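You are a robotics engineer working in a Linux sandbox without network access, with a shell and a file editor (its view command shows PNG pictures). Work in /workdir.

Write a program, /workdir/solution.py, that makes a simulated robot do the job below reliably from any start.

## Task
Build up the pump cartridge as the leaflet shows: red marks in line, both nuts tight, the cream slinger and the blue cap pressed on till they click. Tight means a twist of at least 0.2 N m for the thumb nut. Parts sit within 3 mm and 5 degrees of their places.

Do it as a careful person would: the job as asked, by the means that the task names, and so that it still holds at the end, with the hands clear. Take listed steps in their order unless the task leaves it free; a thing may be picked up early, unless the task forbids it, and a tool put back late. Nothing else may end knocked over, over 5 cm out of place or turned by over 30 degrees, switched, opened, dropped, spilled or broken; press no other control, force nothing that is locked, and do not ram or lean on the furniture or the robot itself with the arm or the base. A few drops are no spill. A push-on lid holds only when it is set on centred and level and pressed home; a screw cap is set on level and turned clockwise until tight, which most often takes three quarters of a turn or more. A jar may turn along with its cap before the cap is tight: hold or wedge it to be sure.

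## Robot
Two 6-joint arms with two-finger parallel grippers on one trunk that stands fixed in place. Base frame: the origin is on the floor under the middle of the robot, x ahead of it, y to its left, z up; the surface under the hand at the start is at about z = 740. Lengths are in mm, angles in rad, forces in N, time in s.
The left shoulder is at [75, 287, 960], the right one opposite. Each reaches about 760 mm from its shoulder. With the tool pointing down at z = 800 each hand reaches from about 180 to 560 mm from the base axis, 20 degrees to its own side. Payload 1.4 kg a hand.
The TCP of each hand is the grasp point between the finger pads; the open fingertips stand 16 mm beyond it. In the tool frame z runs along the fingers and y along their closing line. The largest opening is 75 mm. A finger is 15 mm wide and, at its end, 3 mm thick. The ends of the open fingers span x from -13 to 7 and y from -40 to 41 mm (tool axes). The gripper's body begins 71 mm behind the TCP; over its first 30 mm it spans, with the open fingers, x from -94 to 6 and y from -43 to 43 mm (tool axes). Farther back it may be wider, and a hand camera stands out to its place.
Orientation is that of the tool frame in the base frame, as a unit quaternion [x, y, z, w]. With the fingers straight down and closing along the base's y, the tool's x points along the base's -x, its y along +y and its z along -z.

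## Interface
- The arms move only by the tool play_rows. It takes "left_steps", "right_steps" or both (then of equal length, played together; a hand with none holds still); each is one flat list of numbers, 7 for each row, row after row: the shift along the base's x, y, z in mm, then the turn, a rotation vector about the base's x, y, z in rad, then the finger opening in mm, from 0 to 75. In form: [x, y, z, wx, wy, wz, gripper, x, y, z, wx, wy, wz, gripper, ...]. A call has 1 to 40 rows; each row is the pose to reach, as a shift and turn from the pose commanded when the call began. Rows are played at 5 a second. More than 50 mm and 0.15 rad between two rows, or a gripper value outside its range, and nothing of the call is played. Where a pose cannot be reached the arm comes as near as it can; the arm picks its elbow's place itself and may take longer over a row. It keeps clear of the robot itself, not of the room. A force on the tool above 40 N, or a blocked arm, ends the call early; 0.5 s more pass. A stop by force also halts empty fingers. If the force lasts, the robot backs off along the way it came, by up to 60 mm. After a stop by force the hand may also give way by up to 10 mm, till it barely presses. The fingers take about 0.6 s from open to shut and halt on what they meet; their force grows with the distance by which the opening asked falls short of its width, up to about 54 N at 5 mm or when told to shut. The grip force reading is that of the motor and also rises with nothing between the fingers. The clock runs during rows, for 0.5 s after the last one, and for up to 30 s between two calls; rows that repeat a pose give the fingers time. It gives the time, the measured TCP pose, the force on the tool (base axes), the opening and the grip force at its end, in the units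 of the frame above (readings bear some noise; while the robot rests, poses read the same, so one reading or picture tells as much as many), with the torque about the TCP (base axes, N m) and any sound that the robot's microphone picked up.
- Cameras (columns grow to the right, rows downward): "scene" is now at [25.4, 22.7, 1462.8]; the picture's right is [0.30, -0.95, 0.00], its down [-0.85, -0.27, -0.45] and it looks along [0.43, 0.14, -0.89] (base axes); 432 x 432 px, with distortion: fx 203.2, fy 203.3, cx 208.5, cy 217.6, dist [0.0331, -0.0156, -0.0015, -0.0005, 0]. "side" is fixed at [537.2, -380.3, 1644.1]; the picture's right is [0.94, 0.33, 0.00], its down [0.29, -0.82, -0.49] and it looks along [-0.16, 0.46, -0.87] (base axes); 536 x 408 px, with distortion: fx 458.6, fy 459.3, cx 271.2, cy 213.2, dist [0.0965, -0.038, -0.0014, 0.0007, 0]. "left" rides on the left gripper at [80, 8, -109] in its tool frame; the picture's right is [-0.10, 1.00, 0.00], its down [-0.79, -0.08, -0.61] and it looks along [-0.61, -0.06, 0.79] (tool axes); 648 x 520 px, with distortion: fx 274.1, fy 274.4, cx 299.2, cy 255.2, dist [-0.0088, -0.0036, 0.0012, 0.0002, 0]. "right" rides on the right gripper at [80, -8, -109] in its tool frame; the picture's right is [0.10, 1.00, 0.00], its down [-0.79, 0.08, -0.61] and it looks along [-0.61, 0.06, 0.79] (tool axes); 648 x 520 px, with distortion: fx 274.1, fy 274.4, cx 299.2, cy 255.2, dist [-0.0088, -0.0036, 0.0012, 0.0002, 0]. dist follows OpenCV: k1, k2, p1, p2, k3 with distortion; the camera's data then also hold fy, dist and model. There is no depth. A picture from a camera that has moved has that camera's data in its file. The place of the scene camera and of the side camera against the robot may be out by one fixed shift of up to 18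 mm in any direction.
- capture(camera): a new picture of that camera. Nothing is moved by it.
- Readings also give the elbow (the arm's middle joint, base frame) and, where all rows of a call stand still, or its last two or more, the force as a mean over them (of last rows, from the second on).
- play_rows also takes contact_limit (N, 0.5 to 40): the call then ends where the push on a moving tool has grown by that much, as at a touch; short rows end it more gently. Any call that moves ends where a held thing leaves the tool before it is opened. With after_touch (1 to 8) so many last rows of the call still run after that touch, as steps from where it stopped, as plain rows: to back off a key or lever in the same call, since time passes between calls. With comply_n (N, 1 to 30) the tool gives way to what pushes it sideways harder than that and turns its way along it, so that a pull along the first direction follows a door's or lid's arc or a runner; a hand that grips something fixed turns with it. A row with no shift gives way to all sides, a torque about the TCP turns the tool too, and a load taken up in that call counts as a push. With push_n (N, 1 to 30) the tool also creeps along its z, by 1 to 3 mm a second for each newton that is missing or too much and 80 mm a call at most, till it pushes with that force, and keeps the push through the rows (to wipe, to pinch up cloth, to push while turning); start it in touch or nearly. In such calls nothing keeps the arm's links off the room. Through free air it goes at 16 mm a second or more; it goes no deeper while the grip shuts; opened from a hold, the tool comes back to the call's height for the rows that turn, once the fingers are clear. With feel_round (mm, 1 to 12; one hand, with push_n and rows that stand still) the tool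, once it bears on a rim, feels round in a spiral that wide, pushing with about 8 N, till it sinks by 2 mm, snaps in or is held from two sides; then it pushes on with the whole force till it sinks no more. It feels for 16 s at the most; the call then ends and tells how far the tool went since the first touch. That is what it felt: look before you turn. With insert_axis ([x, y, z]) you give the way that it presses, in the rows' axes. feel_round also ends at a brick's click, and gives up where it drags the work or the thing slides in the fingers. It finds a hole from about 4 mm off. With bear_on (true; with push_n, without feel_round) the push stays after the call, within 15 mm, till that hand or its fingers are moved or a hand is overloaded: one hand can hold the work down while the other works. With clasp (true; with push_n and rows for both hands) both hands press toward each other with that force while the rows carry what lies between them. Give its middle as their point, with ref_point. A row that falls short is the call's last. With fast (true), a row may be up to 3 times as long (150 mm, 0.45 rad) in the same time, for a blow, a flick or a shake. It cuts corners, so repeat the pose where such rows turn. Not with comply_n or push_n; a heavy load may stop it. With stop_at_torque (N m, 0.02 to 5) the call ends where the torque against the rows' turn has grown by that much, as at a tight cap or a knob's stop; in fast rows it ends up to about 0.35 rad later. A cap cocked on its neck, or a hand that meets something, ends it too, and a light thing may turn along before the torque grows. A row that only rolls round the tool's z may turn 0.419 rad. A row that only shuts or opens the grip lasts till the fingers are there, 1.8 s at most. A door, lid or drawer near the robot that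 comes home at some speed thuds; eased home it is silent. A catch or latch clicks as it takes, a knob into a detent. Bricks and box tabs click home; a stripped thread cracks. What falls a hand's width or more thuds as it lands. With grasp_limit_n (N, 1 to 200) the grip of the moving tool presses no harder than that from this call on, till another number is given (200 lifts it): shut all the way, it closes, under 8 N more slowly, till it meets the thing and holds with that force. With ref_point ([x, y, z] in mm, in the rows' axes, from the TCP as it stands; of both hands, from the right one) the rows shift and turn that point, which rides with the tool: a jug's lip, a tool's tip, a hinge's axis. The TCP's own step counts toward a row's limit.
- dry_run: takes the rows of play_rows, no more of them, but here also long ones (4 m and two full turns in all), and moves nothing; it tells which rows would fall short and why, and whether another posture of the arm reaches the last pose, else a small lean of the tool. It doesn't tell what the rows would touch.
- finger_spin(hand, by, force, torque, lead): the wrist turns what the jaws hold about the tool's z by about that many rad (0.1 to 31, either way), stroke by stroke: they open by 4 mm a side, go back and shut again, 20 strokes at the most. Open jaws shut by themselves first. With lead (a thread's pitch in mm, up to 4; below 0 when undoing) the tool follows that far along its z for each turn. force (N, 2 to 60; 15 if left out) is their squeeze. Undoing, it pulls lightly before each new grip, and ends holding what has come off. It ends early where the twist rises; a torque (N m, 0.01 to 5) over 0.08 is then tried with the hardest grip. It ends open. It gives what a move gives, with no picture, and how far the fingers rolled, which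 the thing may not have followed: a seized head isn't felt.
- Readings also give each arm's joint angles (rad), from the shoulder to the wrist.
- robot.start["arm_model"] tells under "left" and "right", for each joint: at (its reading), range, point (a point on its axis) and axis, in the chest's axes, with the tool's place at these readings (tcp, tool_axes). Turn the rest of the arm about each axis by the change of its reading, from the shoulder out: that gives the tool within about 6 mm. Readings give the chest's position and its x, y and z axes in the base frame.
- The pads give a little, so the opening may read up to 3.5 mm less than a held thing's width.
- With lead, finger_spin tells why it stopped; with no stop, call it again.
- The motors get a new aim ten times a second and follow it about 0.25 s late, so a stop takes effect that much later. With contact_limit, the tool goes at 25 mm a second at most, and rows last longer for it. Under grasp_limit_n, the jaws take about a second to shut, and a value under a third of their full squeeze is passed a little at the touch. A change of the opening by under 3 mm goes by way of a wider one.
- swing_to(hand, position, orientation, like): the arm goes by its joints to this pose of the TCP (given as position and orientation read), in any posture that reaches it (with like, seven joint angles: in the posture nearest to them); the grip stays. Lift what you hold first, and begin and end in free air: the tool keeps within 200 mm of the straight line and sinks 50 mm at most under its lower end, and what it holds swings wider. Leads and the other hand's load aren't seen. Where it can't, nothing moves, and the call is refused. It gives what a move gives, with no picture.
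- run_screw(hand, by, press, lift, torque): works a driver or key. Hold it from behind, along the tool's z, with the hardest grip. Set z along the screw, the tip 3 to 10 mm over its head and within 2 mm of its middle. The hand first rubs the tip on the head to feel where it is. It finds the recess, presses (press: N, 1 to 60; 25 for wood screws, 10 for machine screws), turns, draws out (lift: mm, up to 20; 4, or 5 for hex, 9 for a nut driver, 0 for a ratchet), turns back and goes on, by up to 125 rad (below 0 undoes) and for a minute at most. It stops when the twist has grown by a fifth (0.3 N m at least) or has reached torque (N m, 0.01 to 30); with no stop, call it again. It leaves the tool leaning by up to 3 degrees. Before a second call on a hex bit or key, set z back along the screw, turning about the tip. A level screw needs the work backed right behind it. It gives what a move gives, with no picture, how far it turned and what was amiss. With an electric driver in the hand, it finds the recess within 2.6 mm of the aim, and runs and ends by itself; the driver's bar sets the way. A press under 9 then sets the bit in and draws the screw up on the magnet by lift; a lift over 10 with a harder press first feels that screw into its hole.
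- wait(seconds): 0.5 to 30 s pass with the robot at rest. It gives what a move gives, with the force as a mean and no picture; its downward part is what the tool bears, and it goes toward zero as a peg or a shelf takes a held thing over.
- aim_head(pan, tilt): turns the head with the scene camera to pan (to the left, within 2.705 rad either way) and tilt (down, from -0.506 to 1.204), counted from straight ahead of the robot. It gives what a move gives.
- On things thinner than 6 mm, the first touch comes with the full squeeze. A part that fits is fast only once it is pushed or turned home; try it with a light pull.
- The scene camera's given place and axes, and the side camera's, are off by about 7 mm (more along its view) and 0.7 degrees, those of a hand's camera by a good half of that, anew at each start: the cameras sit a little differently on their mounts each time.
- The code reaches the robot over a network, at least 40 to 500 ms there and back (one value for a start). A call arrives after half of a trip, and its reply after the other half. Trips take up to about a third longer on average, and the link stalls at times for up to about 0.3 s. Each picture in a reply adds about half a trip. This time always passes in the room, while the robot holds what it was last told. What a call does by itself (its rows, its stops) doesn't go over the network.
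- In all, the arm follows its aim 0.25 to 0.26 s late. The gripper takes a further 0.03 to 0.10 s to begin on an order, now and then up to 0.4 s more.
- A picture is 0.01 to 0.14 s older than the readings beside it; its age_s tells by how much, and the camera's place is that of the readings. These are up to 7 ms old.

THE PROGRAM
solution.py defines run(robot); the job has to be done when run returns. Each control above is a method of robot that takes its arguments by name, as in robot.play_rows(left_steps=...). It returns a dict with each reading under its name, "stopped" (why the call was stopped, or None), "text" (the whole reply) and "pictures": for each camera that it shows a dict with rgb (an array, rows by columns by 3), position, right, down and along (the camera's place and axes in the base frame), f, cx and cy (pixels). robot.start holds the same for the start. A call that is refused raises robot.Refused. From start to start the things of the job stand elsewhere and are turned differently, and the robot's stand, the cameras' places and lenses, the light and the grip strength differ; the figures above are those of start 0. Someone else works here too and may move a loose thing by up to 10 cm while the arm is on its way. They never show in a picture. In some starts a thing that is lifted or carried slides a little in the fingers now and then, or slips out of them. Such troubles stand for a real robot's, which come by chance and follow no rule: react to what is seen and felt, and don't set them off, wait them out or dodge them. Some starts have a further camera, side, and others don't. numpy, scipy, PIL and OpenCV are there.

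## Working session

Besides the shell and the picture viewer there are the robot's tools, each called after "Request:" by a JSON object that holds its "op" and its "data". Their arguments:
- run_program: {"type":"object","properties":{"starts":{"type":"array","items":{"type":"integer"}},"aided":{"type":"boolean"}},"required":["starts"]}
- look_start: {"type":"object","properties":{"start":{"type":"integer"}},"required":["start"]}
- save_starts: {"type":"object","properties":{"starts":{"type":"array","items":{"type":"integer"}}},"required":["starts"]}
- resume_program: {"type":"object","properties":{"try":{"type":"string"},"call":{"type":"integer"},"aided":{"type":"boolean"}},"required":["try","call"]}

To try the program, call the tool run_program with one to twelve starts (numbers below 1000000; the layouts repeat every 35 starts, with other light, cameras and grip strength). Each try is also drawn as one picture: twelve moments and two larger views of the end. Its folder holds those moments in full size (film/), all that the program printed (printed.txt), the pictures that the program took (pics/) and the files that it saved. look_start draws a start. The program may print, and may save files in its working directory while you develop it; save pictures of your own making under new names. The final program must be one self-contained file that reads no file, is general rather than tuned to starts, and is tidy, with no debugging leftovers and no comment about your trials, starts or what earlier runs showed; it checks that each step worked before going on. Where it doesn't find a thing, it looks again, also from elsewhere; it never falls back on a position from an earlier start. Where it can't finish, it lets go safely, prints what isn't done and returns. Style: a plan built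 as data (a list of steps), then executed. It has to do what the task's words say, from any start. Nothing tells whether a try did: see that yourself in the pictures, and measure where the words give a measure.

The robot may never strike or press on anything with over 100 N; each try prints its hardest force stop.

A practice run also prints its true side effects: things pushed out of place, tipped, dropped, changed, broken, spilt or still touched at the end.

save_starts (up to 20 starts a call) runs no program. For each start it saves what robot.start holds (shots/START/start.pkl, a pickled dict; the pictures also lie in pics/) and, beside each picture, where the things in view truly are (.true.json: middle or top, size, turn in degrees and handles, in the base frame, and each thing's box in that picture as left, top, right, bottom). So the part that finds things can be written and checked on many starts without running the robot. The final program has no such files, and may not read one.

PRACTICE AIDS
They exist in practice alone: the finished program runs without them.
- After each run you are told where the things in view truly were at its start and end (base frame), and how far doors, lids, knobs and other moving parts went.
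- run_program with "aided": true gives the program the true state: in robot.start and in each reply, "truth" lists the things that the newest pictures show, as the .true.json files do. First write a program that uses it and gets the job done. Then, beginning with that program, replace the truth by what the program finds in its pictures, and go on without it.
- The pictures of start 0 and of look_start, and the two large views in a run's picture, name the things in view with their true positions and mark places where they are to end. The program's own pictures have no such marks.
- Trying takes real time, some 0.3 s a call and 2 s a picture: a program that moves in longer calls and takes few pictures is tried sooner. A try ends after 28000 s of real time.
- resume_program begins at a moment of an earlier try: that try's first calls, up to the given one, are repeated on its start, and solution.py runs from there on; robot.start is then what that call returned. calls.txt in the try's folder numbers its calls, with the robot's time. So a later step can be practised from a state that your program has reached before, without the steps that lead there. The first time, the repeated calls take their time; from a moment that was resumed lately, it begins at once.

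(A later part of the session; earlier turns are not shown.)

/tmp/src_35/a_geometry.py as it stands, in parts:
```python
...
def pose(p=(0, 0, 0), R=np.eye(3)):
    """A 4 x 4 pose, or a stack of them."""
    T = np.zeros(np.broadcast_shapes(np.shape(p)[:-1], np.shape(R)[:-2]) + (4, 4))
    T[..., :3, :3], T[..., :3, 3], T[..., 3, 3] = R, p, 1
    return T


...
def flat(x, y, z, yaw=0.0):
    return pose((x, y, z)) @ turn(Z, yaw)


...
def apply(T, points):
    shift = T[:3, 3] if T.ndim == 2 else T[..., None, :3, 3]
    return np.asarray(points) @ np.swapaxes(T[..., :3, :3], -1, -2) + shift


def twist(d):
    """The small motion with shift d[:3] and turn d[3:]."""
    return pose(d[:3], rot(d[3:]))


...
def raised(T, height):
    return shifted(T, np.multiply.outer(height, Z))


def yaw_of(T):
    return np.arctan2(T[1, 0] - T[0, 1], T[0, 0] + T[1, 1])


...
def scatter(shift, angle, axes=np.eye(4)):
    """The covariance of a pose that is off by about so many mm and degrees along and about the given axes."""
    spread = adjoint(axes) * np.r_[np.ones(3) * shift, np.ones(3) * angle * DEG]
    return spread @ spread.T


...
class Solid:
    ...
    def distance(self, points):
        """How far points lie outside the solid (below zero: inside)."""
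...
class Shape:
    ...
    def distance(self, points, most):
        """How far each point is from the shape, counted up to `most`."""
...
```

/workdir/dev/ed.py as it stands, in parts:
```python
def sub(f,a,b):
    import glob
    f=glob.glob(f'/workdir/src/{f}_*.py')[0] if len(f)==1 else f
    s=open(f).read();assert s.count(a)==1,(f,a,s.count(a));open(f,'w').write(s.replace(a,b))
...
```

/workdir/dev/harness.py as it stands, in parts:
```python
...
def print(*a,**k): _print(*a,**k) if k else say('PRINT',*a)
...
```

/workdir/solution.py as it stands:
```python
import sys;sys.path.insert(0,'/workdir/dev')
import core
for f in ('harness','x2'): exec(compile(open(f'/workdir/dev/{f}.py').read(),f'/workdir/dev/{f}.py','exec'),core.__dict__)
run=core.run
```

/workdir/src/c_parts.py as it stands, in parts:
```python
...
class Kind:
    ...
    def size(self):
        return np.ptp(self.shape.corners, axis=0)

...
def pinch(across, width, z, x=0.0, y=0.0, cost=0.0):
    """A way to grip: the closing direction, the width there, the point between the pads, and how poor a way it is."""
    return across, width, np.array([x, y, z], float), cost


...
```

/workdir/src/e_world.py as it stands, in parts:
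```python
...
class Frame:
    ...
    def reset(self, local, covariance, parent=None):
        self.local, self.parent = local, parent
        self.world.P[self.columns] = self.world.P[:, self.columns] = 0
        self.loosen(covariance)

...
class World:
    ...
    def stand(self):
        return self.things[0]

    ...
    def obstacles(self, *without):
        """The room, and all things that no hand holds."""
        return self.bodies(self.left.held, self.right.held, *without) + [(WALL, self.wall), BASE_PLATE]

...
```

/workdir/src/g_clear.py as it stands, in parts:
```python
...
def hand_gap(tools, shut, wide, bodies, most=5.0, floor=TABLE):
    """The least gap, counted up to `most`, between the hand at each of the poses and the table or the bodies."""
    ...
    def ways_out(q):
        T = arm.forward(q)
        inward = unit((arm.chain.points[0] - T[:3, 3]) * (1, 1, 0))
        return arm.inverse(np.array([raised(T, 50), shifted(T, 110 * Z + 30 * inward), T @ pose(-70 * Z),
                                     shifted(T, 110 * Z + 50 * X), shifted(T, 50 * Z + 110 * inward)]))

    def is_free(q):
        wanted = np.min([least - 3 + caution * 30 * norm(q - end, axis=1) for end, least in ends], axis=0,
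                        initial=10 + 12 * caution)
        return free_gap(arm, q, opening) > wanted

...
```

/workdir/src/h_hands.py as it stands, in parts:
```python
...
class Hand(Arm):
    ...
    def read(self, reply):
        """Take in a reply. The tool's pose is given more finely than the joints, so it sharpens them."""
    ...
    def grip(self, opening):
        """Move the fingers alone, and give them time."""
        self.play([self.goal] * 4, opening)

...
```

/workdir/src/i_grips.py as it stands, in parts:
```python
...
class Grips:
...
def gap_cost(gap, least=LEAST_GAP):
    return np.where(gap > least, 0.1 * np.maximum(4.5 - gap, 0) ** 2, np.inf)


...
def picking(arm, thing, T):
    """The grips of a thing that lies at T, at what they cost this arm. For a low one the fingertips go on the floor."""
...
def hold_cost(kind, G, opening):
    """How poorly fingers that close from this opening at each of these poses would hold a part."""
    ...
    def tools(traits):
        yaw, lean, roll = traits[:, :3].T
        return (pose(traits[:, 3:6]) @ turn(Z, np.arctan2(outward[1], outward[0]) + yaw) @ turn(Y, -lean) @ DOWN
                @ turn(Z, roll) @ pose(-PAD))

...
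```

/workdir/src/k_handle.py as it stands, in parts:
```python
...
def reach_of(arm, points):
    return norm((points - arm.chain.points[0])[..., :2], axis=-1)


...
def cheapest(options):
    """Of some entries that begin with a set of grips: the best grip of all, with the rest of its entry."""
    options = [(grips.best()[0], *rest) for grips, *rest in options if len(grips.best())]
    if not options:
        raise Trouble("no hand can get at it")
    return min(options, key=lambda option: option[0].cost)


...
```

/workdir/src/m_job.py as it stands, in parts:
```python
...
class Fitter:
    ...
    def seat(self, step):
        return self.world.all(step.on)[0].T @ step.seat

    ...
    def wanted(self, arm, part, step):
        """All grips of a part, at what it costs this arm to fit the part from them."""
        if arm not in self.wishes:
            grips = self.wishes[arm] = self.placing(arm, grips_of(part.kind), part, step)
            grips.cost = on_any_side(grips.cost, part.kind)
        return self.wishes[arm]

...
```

```bash
cd /workdir; ls; ls runs | tail -5; wc -l src/*; cat dev/build.py; awk 'length>120 {print FILENAME": "FNR": "length}' src/*
```

```text
dev
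pics
runs
shots
solution.py
src
start0
v
037_start321
037_start323
037_start328
037_start332
037_start337
     8 src/0_head.txt
   272 src/a_geometry.py
   116 src/b_robot.py
   141 src/c_parts.py
   182 src/d_vision.py
   268 src/e_world.py
   255 src/f_find.py
   193 src/g_clear.py
   200 src/h_hands.py
   268 src/i_grips.py
   249 src/j_survey.py
   272 src/k_handle.py
   503 src/m_job.py
    16 src/z_run.py
  2943 total
"""dev: joins the src modules into one file"""
import glob,sys
head=open('/workdir/src/0_head.txt').read()
open(sys.argv[1] if len(sys.argv)>1 else '/workdir/solution.py','w').write(head+''.join(open(f).read() for f in sorted(glob.glob('/workdir/src/[a-z]_*.py'))))
src/c_parts.py: 60: 122
src/e_world.py: 81: 122
src/e_world.py: 164: 121
src/f_find.py: 117: 121
src/g_clear.py: 19: 121
src/g_clear.py: 20: 125
src/g_clear.py: 138: 126
src/g_clear.py: 140: 139
src/g_clear.py: 151: 127
src/i_grips.py: 134: 121
src/i_grips.py: 155: 124
src/i_grips.py: 187: 122
src/i_grips.py: 228: 121
src/j_survey.py: 189: 123
src/k_handle.py: 96: 122
src/k_handle.py: 155: 125
src/k_handle.py: 157: 124
src/k_handle.py: 193: 123
src/m_job.py: 67: 123
src/m_job.py: 302: 126
src/m_job.py: 304: 128
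src/m_job.py: 338: 121
```

```bash
cd /workdir/dev; ./lf 037_start251 50 72 | cut -c1-260; df -h /workdir | tail -1
```

```text
 51 identify [422.5 -230 762] thumb nut 0.32 tilt 0 proof 0 [1.2s]
 51 identify [367.5 -107.5 762] thumb nut 0.54 tilt 0 proof 0 [1.7s]
 51 identify [487.5 -317.5 749] bearing bush 0.48 tilt 0 proof 0 [1.0s]
 51 identify [410 -215 775] thumb nut -0.07 tilt 56 proof 0 
 57 identify [422.5 -230 762] thumb nut 0.49 tilt 0 proof 0 
 57 identify [317.5 -195 749] slinger 0.75 tilt 0 proof 113 
 57 identify [670 -145 762] blue cap 0.73 tilt 0 proof 0 
 57 identify [762.5 -137.5 749] red valve 0.52 tilt 0 proof 0 [1.0s]
 57 identify [540 92.5 749] short vane 0.59 tilt 0 proof 0 
 57 identify [532.5 -285 749] short vane 0.33 tilt 0 proof 0 [1.2s]
 63 identify [532.5 -285 749] short vane 0.53 tilt 0 proof 0 [1.5s]
 63 found 24
 63 ==== checkpoint survey real 332s cpu 85s
 63 TOPPLED red valve [(([756, -137, 750]), 0)] [([756, -132, 750], 163, 0)]
 63 choose_grip red valve at [756 -137 740] cost inf 
 63 improvised red valve 3.7 open 33 lean 59 at [3 0 18] across [-0.7 0.5 -0.6] [2.9s]
 65 see r red valve q=0.66 n=182 d=173 [-3 -0.1 1.6 0 -0.2 -0.4]
 67 see r red valve q=0.71 n=203 d=152 [-0.2 0.2 0.5 0 -0.1 -0.7]
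 69 before 69 [747.71 -141.79 765.5] 59 [-0.68 0.47 -0.56] [0.19 1.42 0.73 -0.01 1.22 -0.89] [1.8 0.3 -0.3] [([785, -130, 750], 10, 180)]
 71 after 71 0.0 [([785, -130, 750], 10, 180)]
 72 close_on TROUBLE the fingers, 0.0 mm apart, missed the red valve
 72 PRINT trying again: the fingers, 0.0 mm apart, missed the red valve

/dev/vda        252G   13G   69G  16% /
```

```bash
cd /workdir; awk 'length>120 {print FILENAME":"FNR": "$0}' src/*; cat src/0_head.txt; cat src/z_run.py; head -20 src/a_geometry.py
```

```text
src/c_parts.py:60:     pinches = [pinch(Y, 60, z, x, cost=abs(x) / 15 + max(z / height - 0.55, 0)) for x in (0, 24, -24) for z in (5.5, 8.5)]
src/e_world.py:81:     SPREAD = UNITS * np.ravel([(3, 3, 2.5, 0.3, 0.4, 0.3), (0.5, 0.6, 0.6, 3.2, 2.3, 2.6), (0.4, 0.4, 0.6, 0.4, 0.3, 0.2),
src/e_world.py:164:         self.robot, self.wall, self.bench, self.lost, self.misses, self.clicks = robot, flat(0, -425, 0), None, [], [], 0
src/f_find.py:117:     return min(points[:, 2].min() - TABLE, *[other.distance(apply(inv(B), points), 20).min() for other, B in bodies], 20)
src/g_clear.py:19:     (-18, 16, -80, 38, 0), (-68, 16, -80, 38, 0))] + [(88, 0, -120, 29, 0), (38, 0, -118, 28, 0), (-44, 0, -128, 44, 0)])
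src/g_clear.py:20: COLUMNS = np.array([(60, y, z, 62) for y in (300, -300) for z in (880, 950)] + [(0, 0, z, 55) for z in range(900, 1500, 80)])
src/g_clear.py:138:     stops = np.vstack([ways_out(start), ways_out(goal), rest, halfway + shares * (rest - (0, 0.1, 0.2, 0.2, 0, 0) - halfway)])
src/g_clear.py:140:         more = RANDOM.choice([start, goal, RAISED_POSTURE], count) + RANDOM.normal(0, 1, (count, 6)) * RANDOM.uniform(0.1, 0.5, (count, 1))
src/g_clear.py:151:                 if (a, b) not in open_legs and not is_free(np.linspace(nodes[a], nodes[b], 1 + int(14 * lengths[a, b]))).all():
src/i_grips.py:134:     """Grips of any slant for a part that lies too far off or too hemmed in for the usual ones, bred from random ones."""
src/i_grips.py:155:         cost = np.minimum(gap_cost(gap), 3 + np.abs(gap - LEAST_GAP) / 2) + hold_cost(thing.kind, inv(thing.T) @ T, opening)
src/i_grips.py:187:         gap[some] = np.minimum(gap[some], hand_gap(raised(tools[some], height), grips.width[some], opening[some], bodies))
src/i_grips.py:228:     gap = np.minimum.reduce([hand_gap(pose(ahead * Z) @ tools[some] @ pose(-back * Z), wanted.width[some], opening[some],
src/j_survey.py:189:         thing = world.add(kind, flat(*finding.T[:2, 3], TABLE, yaw_of(finding.T)), scatter((10, 10, 0.1), (0.02, 0.02, 2)))
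src/k_handle.py:96:     thing.reset(pose(PAD) @ twist(off) @ pose(-PAD) @ inv(grip.G), scatter(0.15, 0.5) if arm.firm else scatter(3, 8), arm)
src/k_handle.py:155:                   + 99 * on_tray * (other is tray.shape) for other, T in [*world.obstacles(), *keep_free]], 0) - shape.radius
src/k_handle.py:157:     worth = np.minimum(gap, 45) - sum(np.maximum(np.abs(reach_of(hand, places) - 340) - 80, 0) / 3 for hand in (arm, taker))
src/k_handle.py:193:         gaps = np.array([(np.abs(points - share * ways) - STAND.size[:2] / 2).max(2).min(1) for share in np.arange(9) / 8])
src/m_job.py:67:                 grip, arm, part = cheapest((picking(arm, part, part.T), arm, part) for arm in world.arms for part in parts)
src/m_job.py:302:         gaps = [hand_gap(raised(arm.T, np.array([0, 10, 25])), wide, wide, world.obstacles(), 2.5).min() for wide in openings]
src/m_job.py:304:         part.reset(inv(world.stand.T) @ raised(self.seat(step), height), scatter((0.6, 0.6, 0.3), (0.3, 0.3, 1.5)), world.stand)
src/m_job.py:338:         """Turn the nut on in small steps, as hard as the fingers can. Tells whether it bore the twist that it has to."""
"""Builds up the pump cartridge.

The hands' cameras take stock of the bench, and models of the parts are fitted to their pictures. Each fit also teaches
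a Kalman filter the errors of the arms. PLAN lists the parts in the leaflet's order; for each step the part is fetched
(passed from hand to hand or set down and taken again if need be), lined up over its seat, felt in, screwed tight or
pressed till it clicks, and checked. Lengths are in mm, angles in rad, poses are 4 x 4 matrices in the base frame.
"""



def run(robot):
    fitter, left_to_do = Fitter(robot), list(PLAN)
    try:
        fitter.persist(fitter.survey)
        with suppress(Trouble):
            fitter.persist(fitter.bring_stand_near)
        while left_to_do:
            fitter.persist(fitter.carry_out, left_to_do[0])
            left_to_do.pop(0)
        print("The cartridge is built up.")
    except (Trouble, robot.Refused) as trouble:
        print(f"Stopped: {trouble}. Not done: " + ", ".join(step.kind.name for step in left_to_do))
    with suppress(Trouble, robot.Refused):
        fitter.persist(fitter.leave)
from contextlib import suppress
from dataclasses import dataclass, field
from functools import cached_property, lru_cache
from itertools import combinations, islice, pairwise, product

import cv2
import numpy as np
from scipy.optimize import least_squares
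from scipy.sparse.csgraph import dijkstra
from scipy.spatial.distance import cdist
from scipy.spatial.transform import Rotation
from scipy.special import softmax

# ---------------------------------------------------------------- geometry

DEG = np.pi / 180
X, Y, Z = np.eye(3)
norm = np.linalg.norm
```

```bash
cd /workdir; for s in c_parts:58,62 e_world:79,84 e_world:162,167 f_find:113,118 g_clear:15,21 g_clear:128,160 i_grips:132,160 i_grips:183,189 i_grips:226,231 j_survey:186,191 k_handle:92,97 k_handle:150,160 k_handle:190,196 m_job:62,70 m_job:298,306 m_job:337,340; do f=${s%%:*}; echo "--- $s"; sed -n "${s##*:}p" src/$f.py; done
```

```text
--- c_parts:58,62
def plate(name, height, mass, *bores, alike=1):
    shape = Shape(Solid(oblong(104, 60, 21), 0, height, bores=[*bores, *[(7.8, x, 0) for x in STUDS]], soft=0.1))
    pinches = [pinch(Y, 60, z, x, cost=abs(x) / 15 + max(z / height - 0.55, 0)) for x in (0, 24, -24) for z in (5.5, 8.5)]
    if bores[0][0] > 40:
        pinches += [pinch(X, 31.5, height - 5, x, cost=2) for x in (36.2, -36.2)]
--- e_world:79,84
    USUAL = UNITS * np.ravel([(0, 0, 0, 0, -0.9, 0), (0, 0.8, 0, 0.5, 0, 0), (0, -0.5, 0.25, 0.45, -0.4, 0),
                              (0, 1.5, 0, 10, 6.8, 1), (0, 0, 0, 0, 0, 0)])
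    SPREAD = UNITS * np.ravel([(3, 3, 2.5, 0.3, 0.4, 0.3), (0.5, 0.6, 0.6, 3.2, 2.3, 2.6), (0.4, 0.4, 0.6, 0.4, 0.3, 0.2),
                               (1.2, 1, 1.2, 2, 2, 2), (0.12, 0.12, 0.12, 0.2, 0.2, 0.3)])

    def __init__(self, world, name):
--- e_world:162,167
    def __init__(self, robot):
        self.arms = self.left, self.right = Hand(self, "left"), Hand(self, "right")
        self.robot, self.wall, self.bench, self.lost, self.misses, self.clicks = robot, flat(0, -425, 0), None, [], [], 0
        self.start_afresh()

    def start_afresh(self):
--- f_find:113,118

def gap_below(shape, T, bodies):
    """How far a shape floats above the table and the other bodies (below zero: sinks into them)."""
    points = apply(T, shape.cloud)
    return min(points[:, 2].min() - TABLE, *[other.distance(apply(inv(B), points), 20).min() for other, B in bodies], 20)

--- g_clear:15,21
                        + [(-44, 0, -130, 45, 0)])
TIP_CORNERS = HAND_CORNERS[HAND_CORNERS[:, 2] == TIP]
HAND_BALLS = np.array([(x, side * y, z, radius, side * share) for side in (1, -1) for x, y, z, radius, share in (
    (-2, 1.5, 8, 11, 0.5), (-9, 4, -11, 21, 0.5), (-22, 9, -37, 31, 0.5), (-60, 12, -58, 32, 0.5),
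    (-18, 16, -80, 38, 0), (-68, 16, -80, 38, 0))] + [(88, 0, -120, 29, 0), (38, 0, -118, 28, 0), (-44, 0, -128, 44, 0)])
COLUMNS = np.array([(60, y, z, 62) for y in (300, -300) for z in (880, 950)] + [(0, 0, z, 55) for z in range(900, 1500, 80)])

--- g_clear:128,160
                                     shifted(T, 110 * Z + 50 * X), shifted(T, 50 * Z + 110 * inward)]))

    def is_free(q):
        wanted = np.min([least - 3 + caution * 30 * norm(q - end, axis=1) for end, least in ends], axis=0,
                        initial=10 + 12 * caution)
        return free_gap(arm, q, opening) > wanted

    ends = [(q, free_gap(arm, q, opening)) for q in (start, goal)]
    rest, halfway = rest_posture(arm), (start + goal) / 2
    shares = RANDOM.uniform(0, 1, (14, 6)) ** (2, 0.4, 0.4, 1, 1, 2)
    stops = np.vstack([ways_out(start), ways_out(goal), rest, halfway + shares * (rest - (0, 0.1, 0.2, 0.2, 0, 0) - halfway)])
    for count, caution in ((0, 1), (200, 1), (100, 0.25)):
        more = RANDOM.choice([start, goal, RAISED_POSTURE], count) + RANDOM.normal(0, 1, (count, 6)) * RANDOM.uniform(0.1, 0.5, (count, 1))
        stops = np.r_[stops, more][arm.room(np.r_[stops, more]) > 0]
        nodes = np.vstack([start, goal, stops[is_free(stops)]])
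        lengths, open_legs = cdist(nodes, nodes) + 0.2, set()
        for _ in range(400):
            before, path = dijkstra(lengths, indices=1, return_predecessors=True)[1], [0]
            if before[0] < 0:
                break
            while path[-1] != 1:
                path.append(before[path[-1]])
            for a, b in pairwise(path):
                if (a, b) not in open_legs and not is_free(np.linspace(nodes[a], nodes[b], 1 + int(14 * lengths[a, b]))).all():
                    lengths[a, b] = lengths[b, a] = 0
                    break
                open_legs.add((a, b))
            else:
                return nodes[path]
    return None


def viewpoints(arm, points, elevation, taken=(), shun=(), floor=TABLE, along=np.zeros(3)):
--- i_grips:132,160

def improvised(arm, thing):
    """Grips of any slant for a part that lies too far off or too hemmed in for the usual ones, bred from random ones."""
    points, normals = thing.shape.skin
    outward, count = thing.centre - arm.chain.points[0], 30000
    traits = RANDOM.uniform((-0.9, 0, -1.2, 0, 0, 0, 12), (0.9, 1.15, 1.2, 0, 0, 0, WIDEST), (count, 7))
    traits[:, 6] = np.minimum(traits[:, 6], 2 * thing.shape.radius + 12)
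    bodies, kept, costs = arm.world.obstacles(thing), traits[:0], np.zeros(0)

    def tools(traits):
        yaw, lean, roll = traits[:, :3].T
        return (pose(traits[:, 3:6]) @ turn(Z, np.arctan2(outward[1], outward[0]) + yaw) @ turn(Y, -lean) @ DOWN
                @ turn(Z, roll) @ pose(-PAD))

    touched, across = RANDOM.integers(len(points), size=count), tools(traits)[:, :3, 1]
    facing = (normals[touched] @ thing.T[:3, :3].T * across).sum(1)
    traits[:, 3:6] = apply(thing.T, points[touched]) - (np.sign(facing) * (traits[:, 6] / 2 - 5))[:, None] * across
    traits = traits[np.abs(facing) > 0.7]
    for stray in np.linspace(1.8, 0.3, 14):
        traits = traits[np.isfinite(posture_cost(arm, [tools(traits)], traits[:, 6]))][:3000]
        traits = traits[hand_gap(tools(traits), traits[:, 6], traits[:, 6], [thing.body], 1) > 0][:500]
        T, opening = tools(traits), traits[:, 6]
        gap = hand_gap(T, opening - 12, opening, bodies)
        cost = np.minimum(gap_cost(gap), 3 + np.abs(gap - LEAST_GAP) / 2) + hold_cost(thing.kind, inv(thing.T) @ T, opening)
        cost += posture_cost(arm, [T, T @ pose(-STANDOFF * Z), raised(T, 30)], opening) + miss_cost(arm.world, T)
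        order = np.argsort(np.r_[costs, cost])[:25]
        kept, costs = np.r_[kept, traits][order], np.r_[costs, cost][order]
        traits = np.repeat(kept, 16, 0)
        traits = traits + stray * RANDOM.normal(0, (0.07, 0.04, 0.09, 2, 2, 1.2, 2), traits.shape)
--- i_grips:183,189
    cost[some] += posture_cost(arm, [raised(tools[some], h) for h in (lowest, highest)], opening[some])
    gap, bodies = np.where(np.isfinite(cost), 5.0, least), arm.world.obstacles(thing)
    for height in lowest + np.array([0, 7, 15, 28, 45]):
        some = np.flatnonzero(gap > least)
        gap[some] = np.minimum(gap[some], hand_gap(raised(tools[some], height), grips.width[some], opening[some], bodies))
    return Grips(grips.G, grips.width, grips.opening, cost + gap_cost(gap, least))

--- i_grips:226,231
    some = some[np.argsort(wanted.cost[some] + tools[some, 2, 2])][:400]
    fingers = [(gripper(round(width)), pose()) for width in (held.width, min(held.width + 8, WIDEST))]
    gap = np.minimum.reduce([hand_gap(pose(ahead * Z) @ tools[some] @ pose(-back * Z), wanted.width[some], opening[some],
                                      fingers, floor=-np.inf) for ahead, back in ((0, 0), (10, 0), (0, 10))])
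    cost = wanted.cost[some] + 2 * gap_cost(gap - 0.5)
    keep = np.argsort(cost)[:min(60, np.isfinite(cost).sum())]
--- j_survey:186,191
        finding = find_fixture(world, kind, pictures, area)
        if finding.merit < 0.25:
            raise Trouble(f"the {kind.name} is not to be seen")
        thing = world.add(kind, flat(*finding.T[:2, 3], TABLE, yaw_of(finding.T)), scatter((10, 10, 0.1), (0.02, 0.02, 2)))
        for picture in replay(world, sorted(pictures, key=lambda picture: picture.distance(thing.centre))):
            world.sight(picture, picture.arm, thing, thing.shape, 0.45 if kind is STAND else 0.3)
--- k_handle:92,97
            arm.world.lose(thing)
        raise Trouble(f"the fingers, {width} mm apart, missed the {thing.kind.name}")
    off = untwist(pose(-PAD) @ before @ grip.G @ pose(PAD)) * (1, 0, 1, 0, 1, 0)
    arm.held, arm.width, arm.firm = thing, grip.width or width + 1, grip.width > 0
    thing.reset(pose(PAD) @ twist(off) @ pose(-PAD) @ inv(grip.G), scatter(0.15, 0.5) if arm.firm else scatter(3, 8), arm)
    if thing.kind.reversible and grip.G[2, 2] > 0:
--- k_handle:150,160
    shape, grip, (tray,) = thing.shape, held_grip(arm), world.all(PLATE_TRAY)
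    places = RANDOM.uniform((180, -450, TABLE), (600, 620, TABLE), (5000, 3))
    on_tray = np.all(np.abs(apply(inv(tray.T), places)[:, :2]) < tray.kind.size[:2] / 2 - shape.radius - 8, axis=1)
    on_tray &= norm(places - apply(tray.T, TRAY_SLOT), axis=1) > 25
    gap = np.min([other.hull.distance(apply(inv(T), places + (8 + 15 * on_tray[:, None]) * Z))
                  + 99 * on_tray * (other is tray.shape) for other, T in [*world.obstacles(), *keep_free]], 0) - shape.radius
    places[:, 2] += 15 * on_tray
    worth = np.minimum(gap, 45) - sum(np.maximum(np.abs(reach_of(hand, places) - 340) - 80, 0) / 3 for hand in (arm, taker))
    worth[~on_bench(world, ring(places[:, None], 2 * shape.radius + 40)) | (gap < 3)] = -np.inf
    chosen = []
    while len(chosen) < 25 and np.isfinite(worth).any():
--- k_handle:190,196
    touched = {}
    for thing in world.things[1:]:
        points, ways = apply(inv(stand.T) @ thing.T, thing.shape.cloud)[:, :2], (shifts @ stand.T[:3, :2])[:, None]
        gaps = np.array([(np.abs(points - share * ways) - STAND.size[:2] / 2).max(2).min(1) for share in np.arange(9) / 8])
        touched[thing] = gaps.min(0) < np.minimum(gaps[0] - 0.5, 22)
        cost[touched[thing]] += np.inf if thing.kind in FIXTURES else 1.5
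    return shifts[cost.argmin()], [thing for thing in touched if touched[thing][cost.argmin()]]
--- m_job:62,70
            self.seek_lost()
            if not world.holder and min(reach_of(arm, world.stand.centre) for arm in world.arms) < EASY_REACH:
                return
            shift, parts = plan_slide(world)
            if parts and not world.holder:
                grip, arm, part = cheapest((picking(arm, part, part.T), arm, part) for arm in world.arms for part in parts)
                pick(arm, part, grip)
            if world.holder:
                way = [(STAND_SWEEP, shifted(world.stand.T, share * shift)) for share in np.linspace(0, 1, 5)]
--- m_job:298,306
        """Let go of the part, opening as wide as there is room."""
        world, part = self.world, arm.held
        height = self.offset(part, step)[2] if step.finish == "screw" else 0
        openings = np.minimum(arm.width + np.array([5, 9, 14]), WIDEST)
        gaps = [hand_gap(raised(arm.T, np.array([0, 10, 25])), wide, wide, world.obstacles(), 2.5).min() for wide in openings]
        let_go(arm, openings[np.argmax(gaps + openings / 20)], world.stand)
        part.reset(inv(world.stand.T) @ raised(self.seat(step), height), scatter((0.6, 0.6, 0.3), (0.3, 0.3, 1.5)), world.stand)
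        part.fitted, self.placed[step] = True, part
        self.rise(arm)
--- m_job:337,340
    def is_tight(self, arm, arc):
        """Turn the nut on in small steps, as hard as the fingers can. Tells whether it bore the twist that it has to."""
        felt = 0.0
        for q in arc[norm(arc - arm.q, axis=1).argmin() + 1:][:9]:
```

```bash
cd /workdir; cp -r src /tmp/src_37; cat dev/ed.py; cat > /tmp/fix.py <<'EOF'
import sys; sys.path.insert(0,'/workdir/dev')
from ed import *
sub('c','''    pinches = [pinch(Y, 60, z, x, cost=abs(x) / 15 + max(z / height - 0.55, 0)) for x in (0, 24, -24) for z in (5.5, 8.5)]
''','''    pinches = [pinch(Y, 60, z, x, cost=abs(x) / 15 + max(z / height - 0.55, 0))
               for x in (0, 24, -24) for z in (5.5, 8.5)]
''')
sub('e','''    SPREAD = UNITS * np.ravel([(3, 3, 2.5, 0.3, 0.4, 0.3), (0.5, 0.6, 0.6, 3.2, 2.3, 2.6), (0.4, 0.4, 0.6, 0.4, 0.3, 0.2),
                               (1.2, 1, 1.2, 2, 2, 2), (0.12, 0.12, 0.12, 0.2, 0.2, 0.3)])
''','''    SPREAD = UNITS * np.ravel([(3, 3, 2.5, 0.3, 0.4, 0.3), (0.5, 0.6, 0.6, 3.2, 2.3, 2.6),
                               (0.4, 0.4, 0.6, 0.4, 0.3, 0.2), (1.2, 1, 1.2, 2, 2, 2),
                               (0.12, 0.12, 0.12, 0.2, 0.2, 0.3)])
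''')
sub('e','''        self.robot, self.wall, self.bench, self.lost, self.misses, self.clicks = robot, flat(0, -425, 0), None, [], [], 0
''','''        self.robot, self.wall, self.bench = robot, flat(0, -425, 0), None
        self.lost, self.misses, self.clicks = [], [], 0
''')
sub('f','''    return min(points[:, 2].min() - TABLE, *[other.distance(apply(inv(B), points), 20).min() for other, B in bodies], 20)
''','''    gaps = [other.distance(apply(inv(B), points), 20).min() for other, B in bodies]
    return min(points[:, 2].min() - TABLE, *gaps, 20)
''')
sub('g','''    (-18, 16, -80, 38, 0), (-68, 16, -80, 38, 0))] + [(88, 0, -120, 29, 0), (38, 0, -118, 28, 0), (-44, 0, -128, 44, 0)])
COLUMNS = np.array([(60, y, z, 62) for y in (300, -300) for z in (880, 950)] + [(0, 0, z, 55) for z in range(900, 1500, 80)])
''','''    (-18, 16, -80, 38, 0), (-68, 16, -80, 38, 0))]
    + [(88, 0, -120, 29, 0), (38, 0, -118, 28, 0), (-44, 0, -128, 44, 0)])
COLUMNS = np.array([(60, y, z, 62) for y in (300, -300) for z in (880, 950)]
                   + [(0, 0, z, 55) for z in range(900, 1500, 80)])
''')
sub('g','''    stops = np.vstack([ways_out(start), ways_out(goal), rest, halfway + shares * (rest - (0, 0.1, 0.2, 0.2, 0, 0) - halfway)])
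''','''    lifted = halfway + shares * (rest - (0, 0.1, 0.2, 0.2, 0, 0) - halfway)
    stops = np.vstack([ways_out(start), ways_out(goal), rest, lifted])
''')
sub('g','''        more = RANDOM.choice([start, goal, RAISED_POSTURE], count) + RANDOM.normal(0, 1, (count, 6)) * RANDOM.uniform(0.1, 0.5, (count, 1))
''','''        more = RANDOM.choice([start, goal, RAISED_POSTURE], count)
        more += RANDOM.normal(0, 1, (count, 6)) * RANDOM.uniform(0.1, 0.5, (count, 1))
''')
sub('g','''                if (a, b) not in open_legs and not is_free(np.linspace(nodes[a], nodes[b], 1 + int(14 * lengths[a, b]))).all():
''','''                leg = np.linspace(nodes[a], nodes[b], 1 + int(14 * lengths[a, b]))
                if (a, b) not in open_legs and not is_free(leg).all():
''')
sub('i','''"""Grips of any slant for a part that lies too far off or too hemmed in for the usual ones, bred from random ones."""''','''"""Grips of any slant, bred from random ones, for a part too far off or too hemmed in for the usual grips."""''')
sub('i','''        cost = np.minimum(gap_cost(gap), 3 + np.abs(gap - LEAST_GAP) / 2) + hold_cost(thing.kind, inv(thing.T) @ T, opening)
''','''        cost = np.minimum(gap_cost(gap), 3 + np.abs(gap - LEAST_GAP) / 2)
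        cost += hold_cost(thing.kind, inv(thing.T) @ T, opening)
''')
sub('i','''        gap[some] = np.minimum(gap[some], hand_gap(raised(tools[some], height), grips.width[some], opening[some], bodies))
''','''        there = hand_gap(raised(tools[some], height), grips.width[some], opening[some], bodies)
        gap[some] = np.minimum(gap[some], there)
''')
sub('i','''    gap = np.minimum.reduce([hand_gap(pose(ahead * Z) @ tools[some] @ pose(-back * Z), wanted.width[some], opening[some],
                                      fingers, floor=-np.inf) for ahead, back in ((0, 0), (10, 0), (0, 10))])
''','''    gap = np.minimum.reduce([hand_gap(T, wanted.width[some], opening[some], fingers, floor=-np.inf)
                             for T in (tools[some], pose(10 * Z) @ tools[some], tools[some] @ pose(-10 * Z))])
''')
sub('j','''        thing = world.add(kind, flat(*finding.T[:2, 3], TABLE, yaw_of(finding.T)), scatter((10, 10, 0.1), (0.02, 0.02, 2)))
''','''        T = flat(*finding.T[:2, 3], TABLE, yaw_of(finding.T))
        thing = world.add(kind, T, scatter((10, 10, 0.1), (0.02, 0.02, 2)))
''')
sub('k','''    thing.reset(pose(PAD) @ twist(off) @ pose(-PAD) @ inv(grip.G), scatter(0.15, 0.5) if arm.firm else scatter(3, 8), arm)
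''','''    doubt = scatter(0.15, 0.5) if arm.firm else scatter(3, 8)
    thing.reset(pose(PAD) @ twist(off) @ pose(-PAD) @ inv(grip.G), doubt, arm)
''')
sub('k','''                  + 99 * on_tray * (other is tray.shape) for other, T in [*world.obstacles(), *keep_free]], 0) - shape.radius
''','''                  + 99 * on_tray * (other is tray.shape)
                  for other, T in [*world.obstacles(), *keep_free]], 0) - shape.radius
''')
sub('k','''    worth = np.minimum(gap, 45) - sum(np.maximum(np.abs(reach_of(hand, places) - 340) - 80, 0) / 3 for hand in (arm, taker))
''','''    stretch = sum(np.maximum(np.abs(reach_of(hand, places) - 340) - 80, 0) for hand in (arm, taker))
    worth = np.minimum(gap, 45) - stretch / 3
''')
sub('k','''        gaps = np.array([(np.abs(points - share * ways) - STAND.size[:2] / 2).max(2).min(1) for share in np.arange(9) / 8])
''','''        gaps = np.array([(np.abs(points - share * ways) - STAND.size[:2] / 2).max(2).min(1)
                         for share in np.arange(9) / 8])
''')
sub('m','''                grip, arm, part = cheapest((picking(arm, part, part.T), arm, part) for arm in world.arms for part in parts)
''','''                grip, arm, part = cheapest((picking(arm, part, part.T), arm, part)
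                                           for arm in world.arms for part in parts)
''')
sub('m','''        gaps = [hand_gap(raised(arm.T, np.array([0, 10, 25])), wide, wide, world.obstacles(), 2.5).min() for wide in openings]
''','''        way_up = raised(arm.T, np.array([0, 10, 25]))
        gaps = [hand_gap(way_up, wide, wide, world.obstacles(), 2.5).min() for wide in openings]
''')
sub('m','''        part.reset(inv(world.stand.T) @ raised(self.seat(step), height), scatter((0.6, 0.6, 0.3), (0.3, 0.3, 1.5)), world.stand)
''','''        doubt = scatter((0.6, 0.6, 0.3), (0.3, 0.3, 1.5))
        part.reset(inv(world.stand.T) @ raised(self.seat(step), height), doubt, world.stand)
''')
sub('m','''"""Turn the nut on in small steps, as hard as the fingers can. Tells whether it bore the twist that it has to."""''','''"""Turn the nut on in small steps, as hard as the fingers can. Tells whether it bore the twist asked for."""''')
EOF
cd dev && python /tmp/fix.py && cd .. && awk 'length>120 {print FILENAME":"FNR": "$0}' src/*; python dev/build.py; python -c "
import ast;ast.parse(open('/workdir/solution.py').read())
import importlib.util,time
t=time.time()
s=importlib.util.spec_from_file_location('s','/workdir/solution.py');m=importlib.util.module_from_spec(s)
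s.loader.exec_module(m);print(time.time()-t)"; python -m pyflakes solution.py 2>&1 | head; grep -n "open(\|print(" solution.py
```

```text
def sub(f,a,b):
    import glob
    f=glob.glob(f'/workdir/src/{f}_*.py')[0] if len(f)==1 else f
    s=open(f).read();assert s.count(a)==1,(f,a,s.count(a));open(f,'w').write(s.replace(a,b))
def swap(f,name,new):
    """replace a top-level def/class or a method by new text"""
    import glob,ast
    f=glob.glob(f'/workdir/src/{f}_*.py')[0];s=open(f).read();n=ast.parse(s)
    for p in name.split('.'): n,=[x for x in n.body if getattr(x,'name','')==p]
    L=s.split('\n');a=min([n.lineno]+[d.lineno for d in n.decorator_list])
    open(f,'w').write('\n'.join(L[:a-1]+(new.strip('\n').split('\n') if new else [])+L[n.end_lineno+(0 if new else 1 if '.' in name else 2):]))
0.5744004249572754
python3.13: No module named pyflakes
2938:                print(f"trying again: {trouble}")
2958:        print("The cartridge is built up.")
2960:        print(f"Stopped: {trouble}. Not done: " + ", ".join(step.kind.name for step in left_to_do))
```

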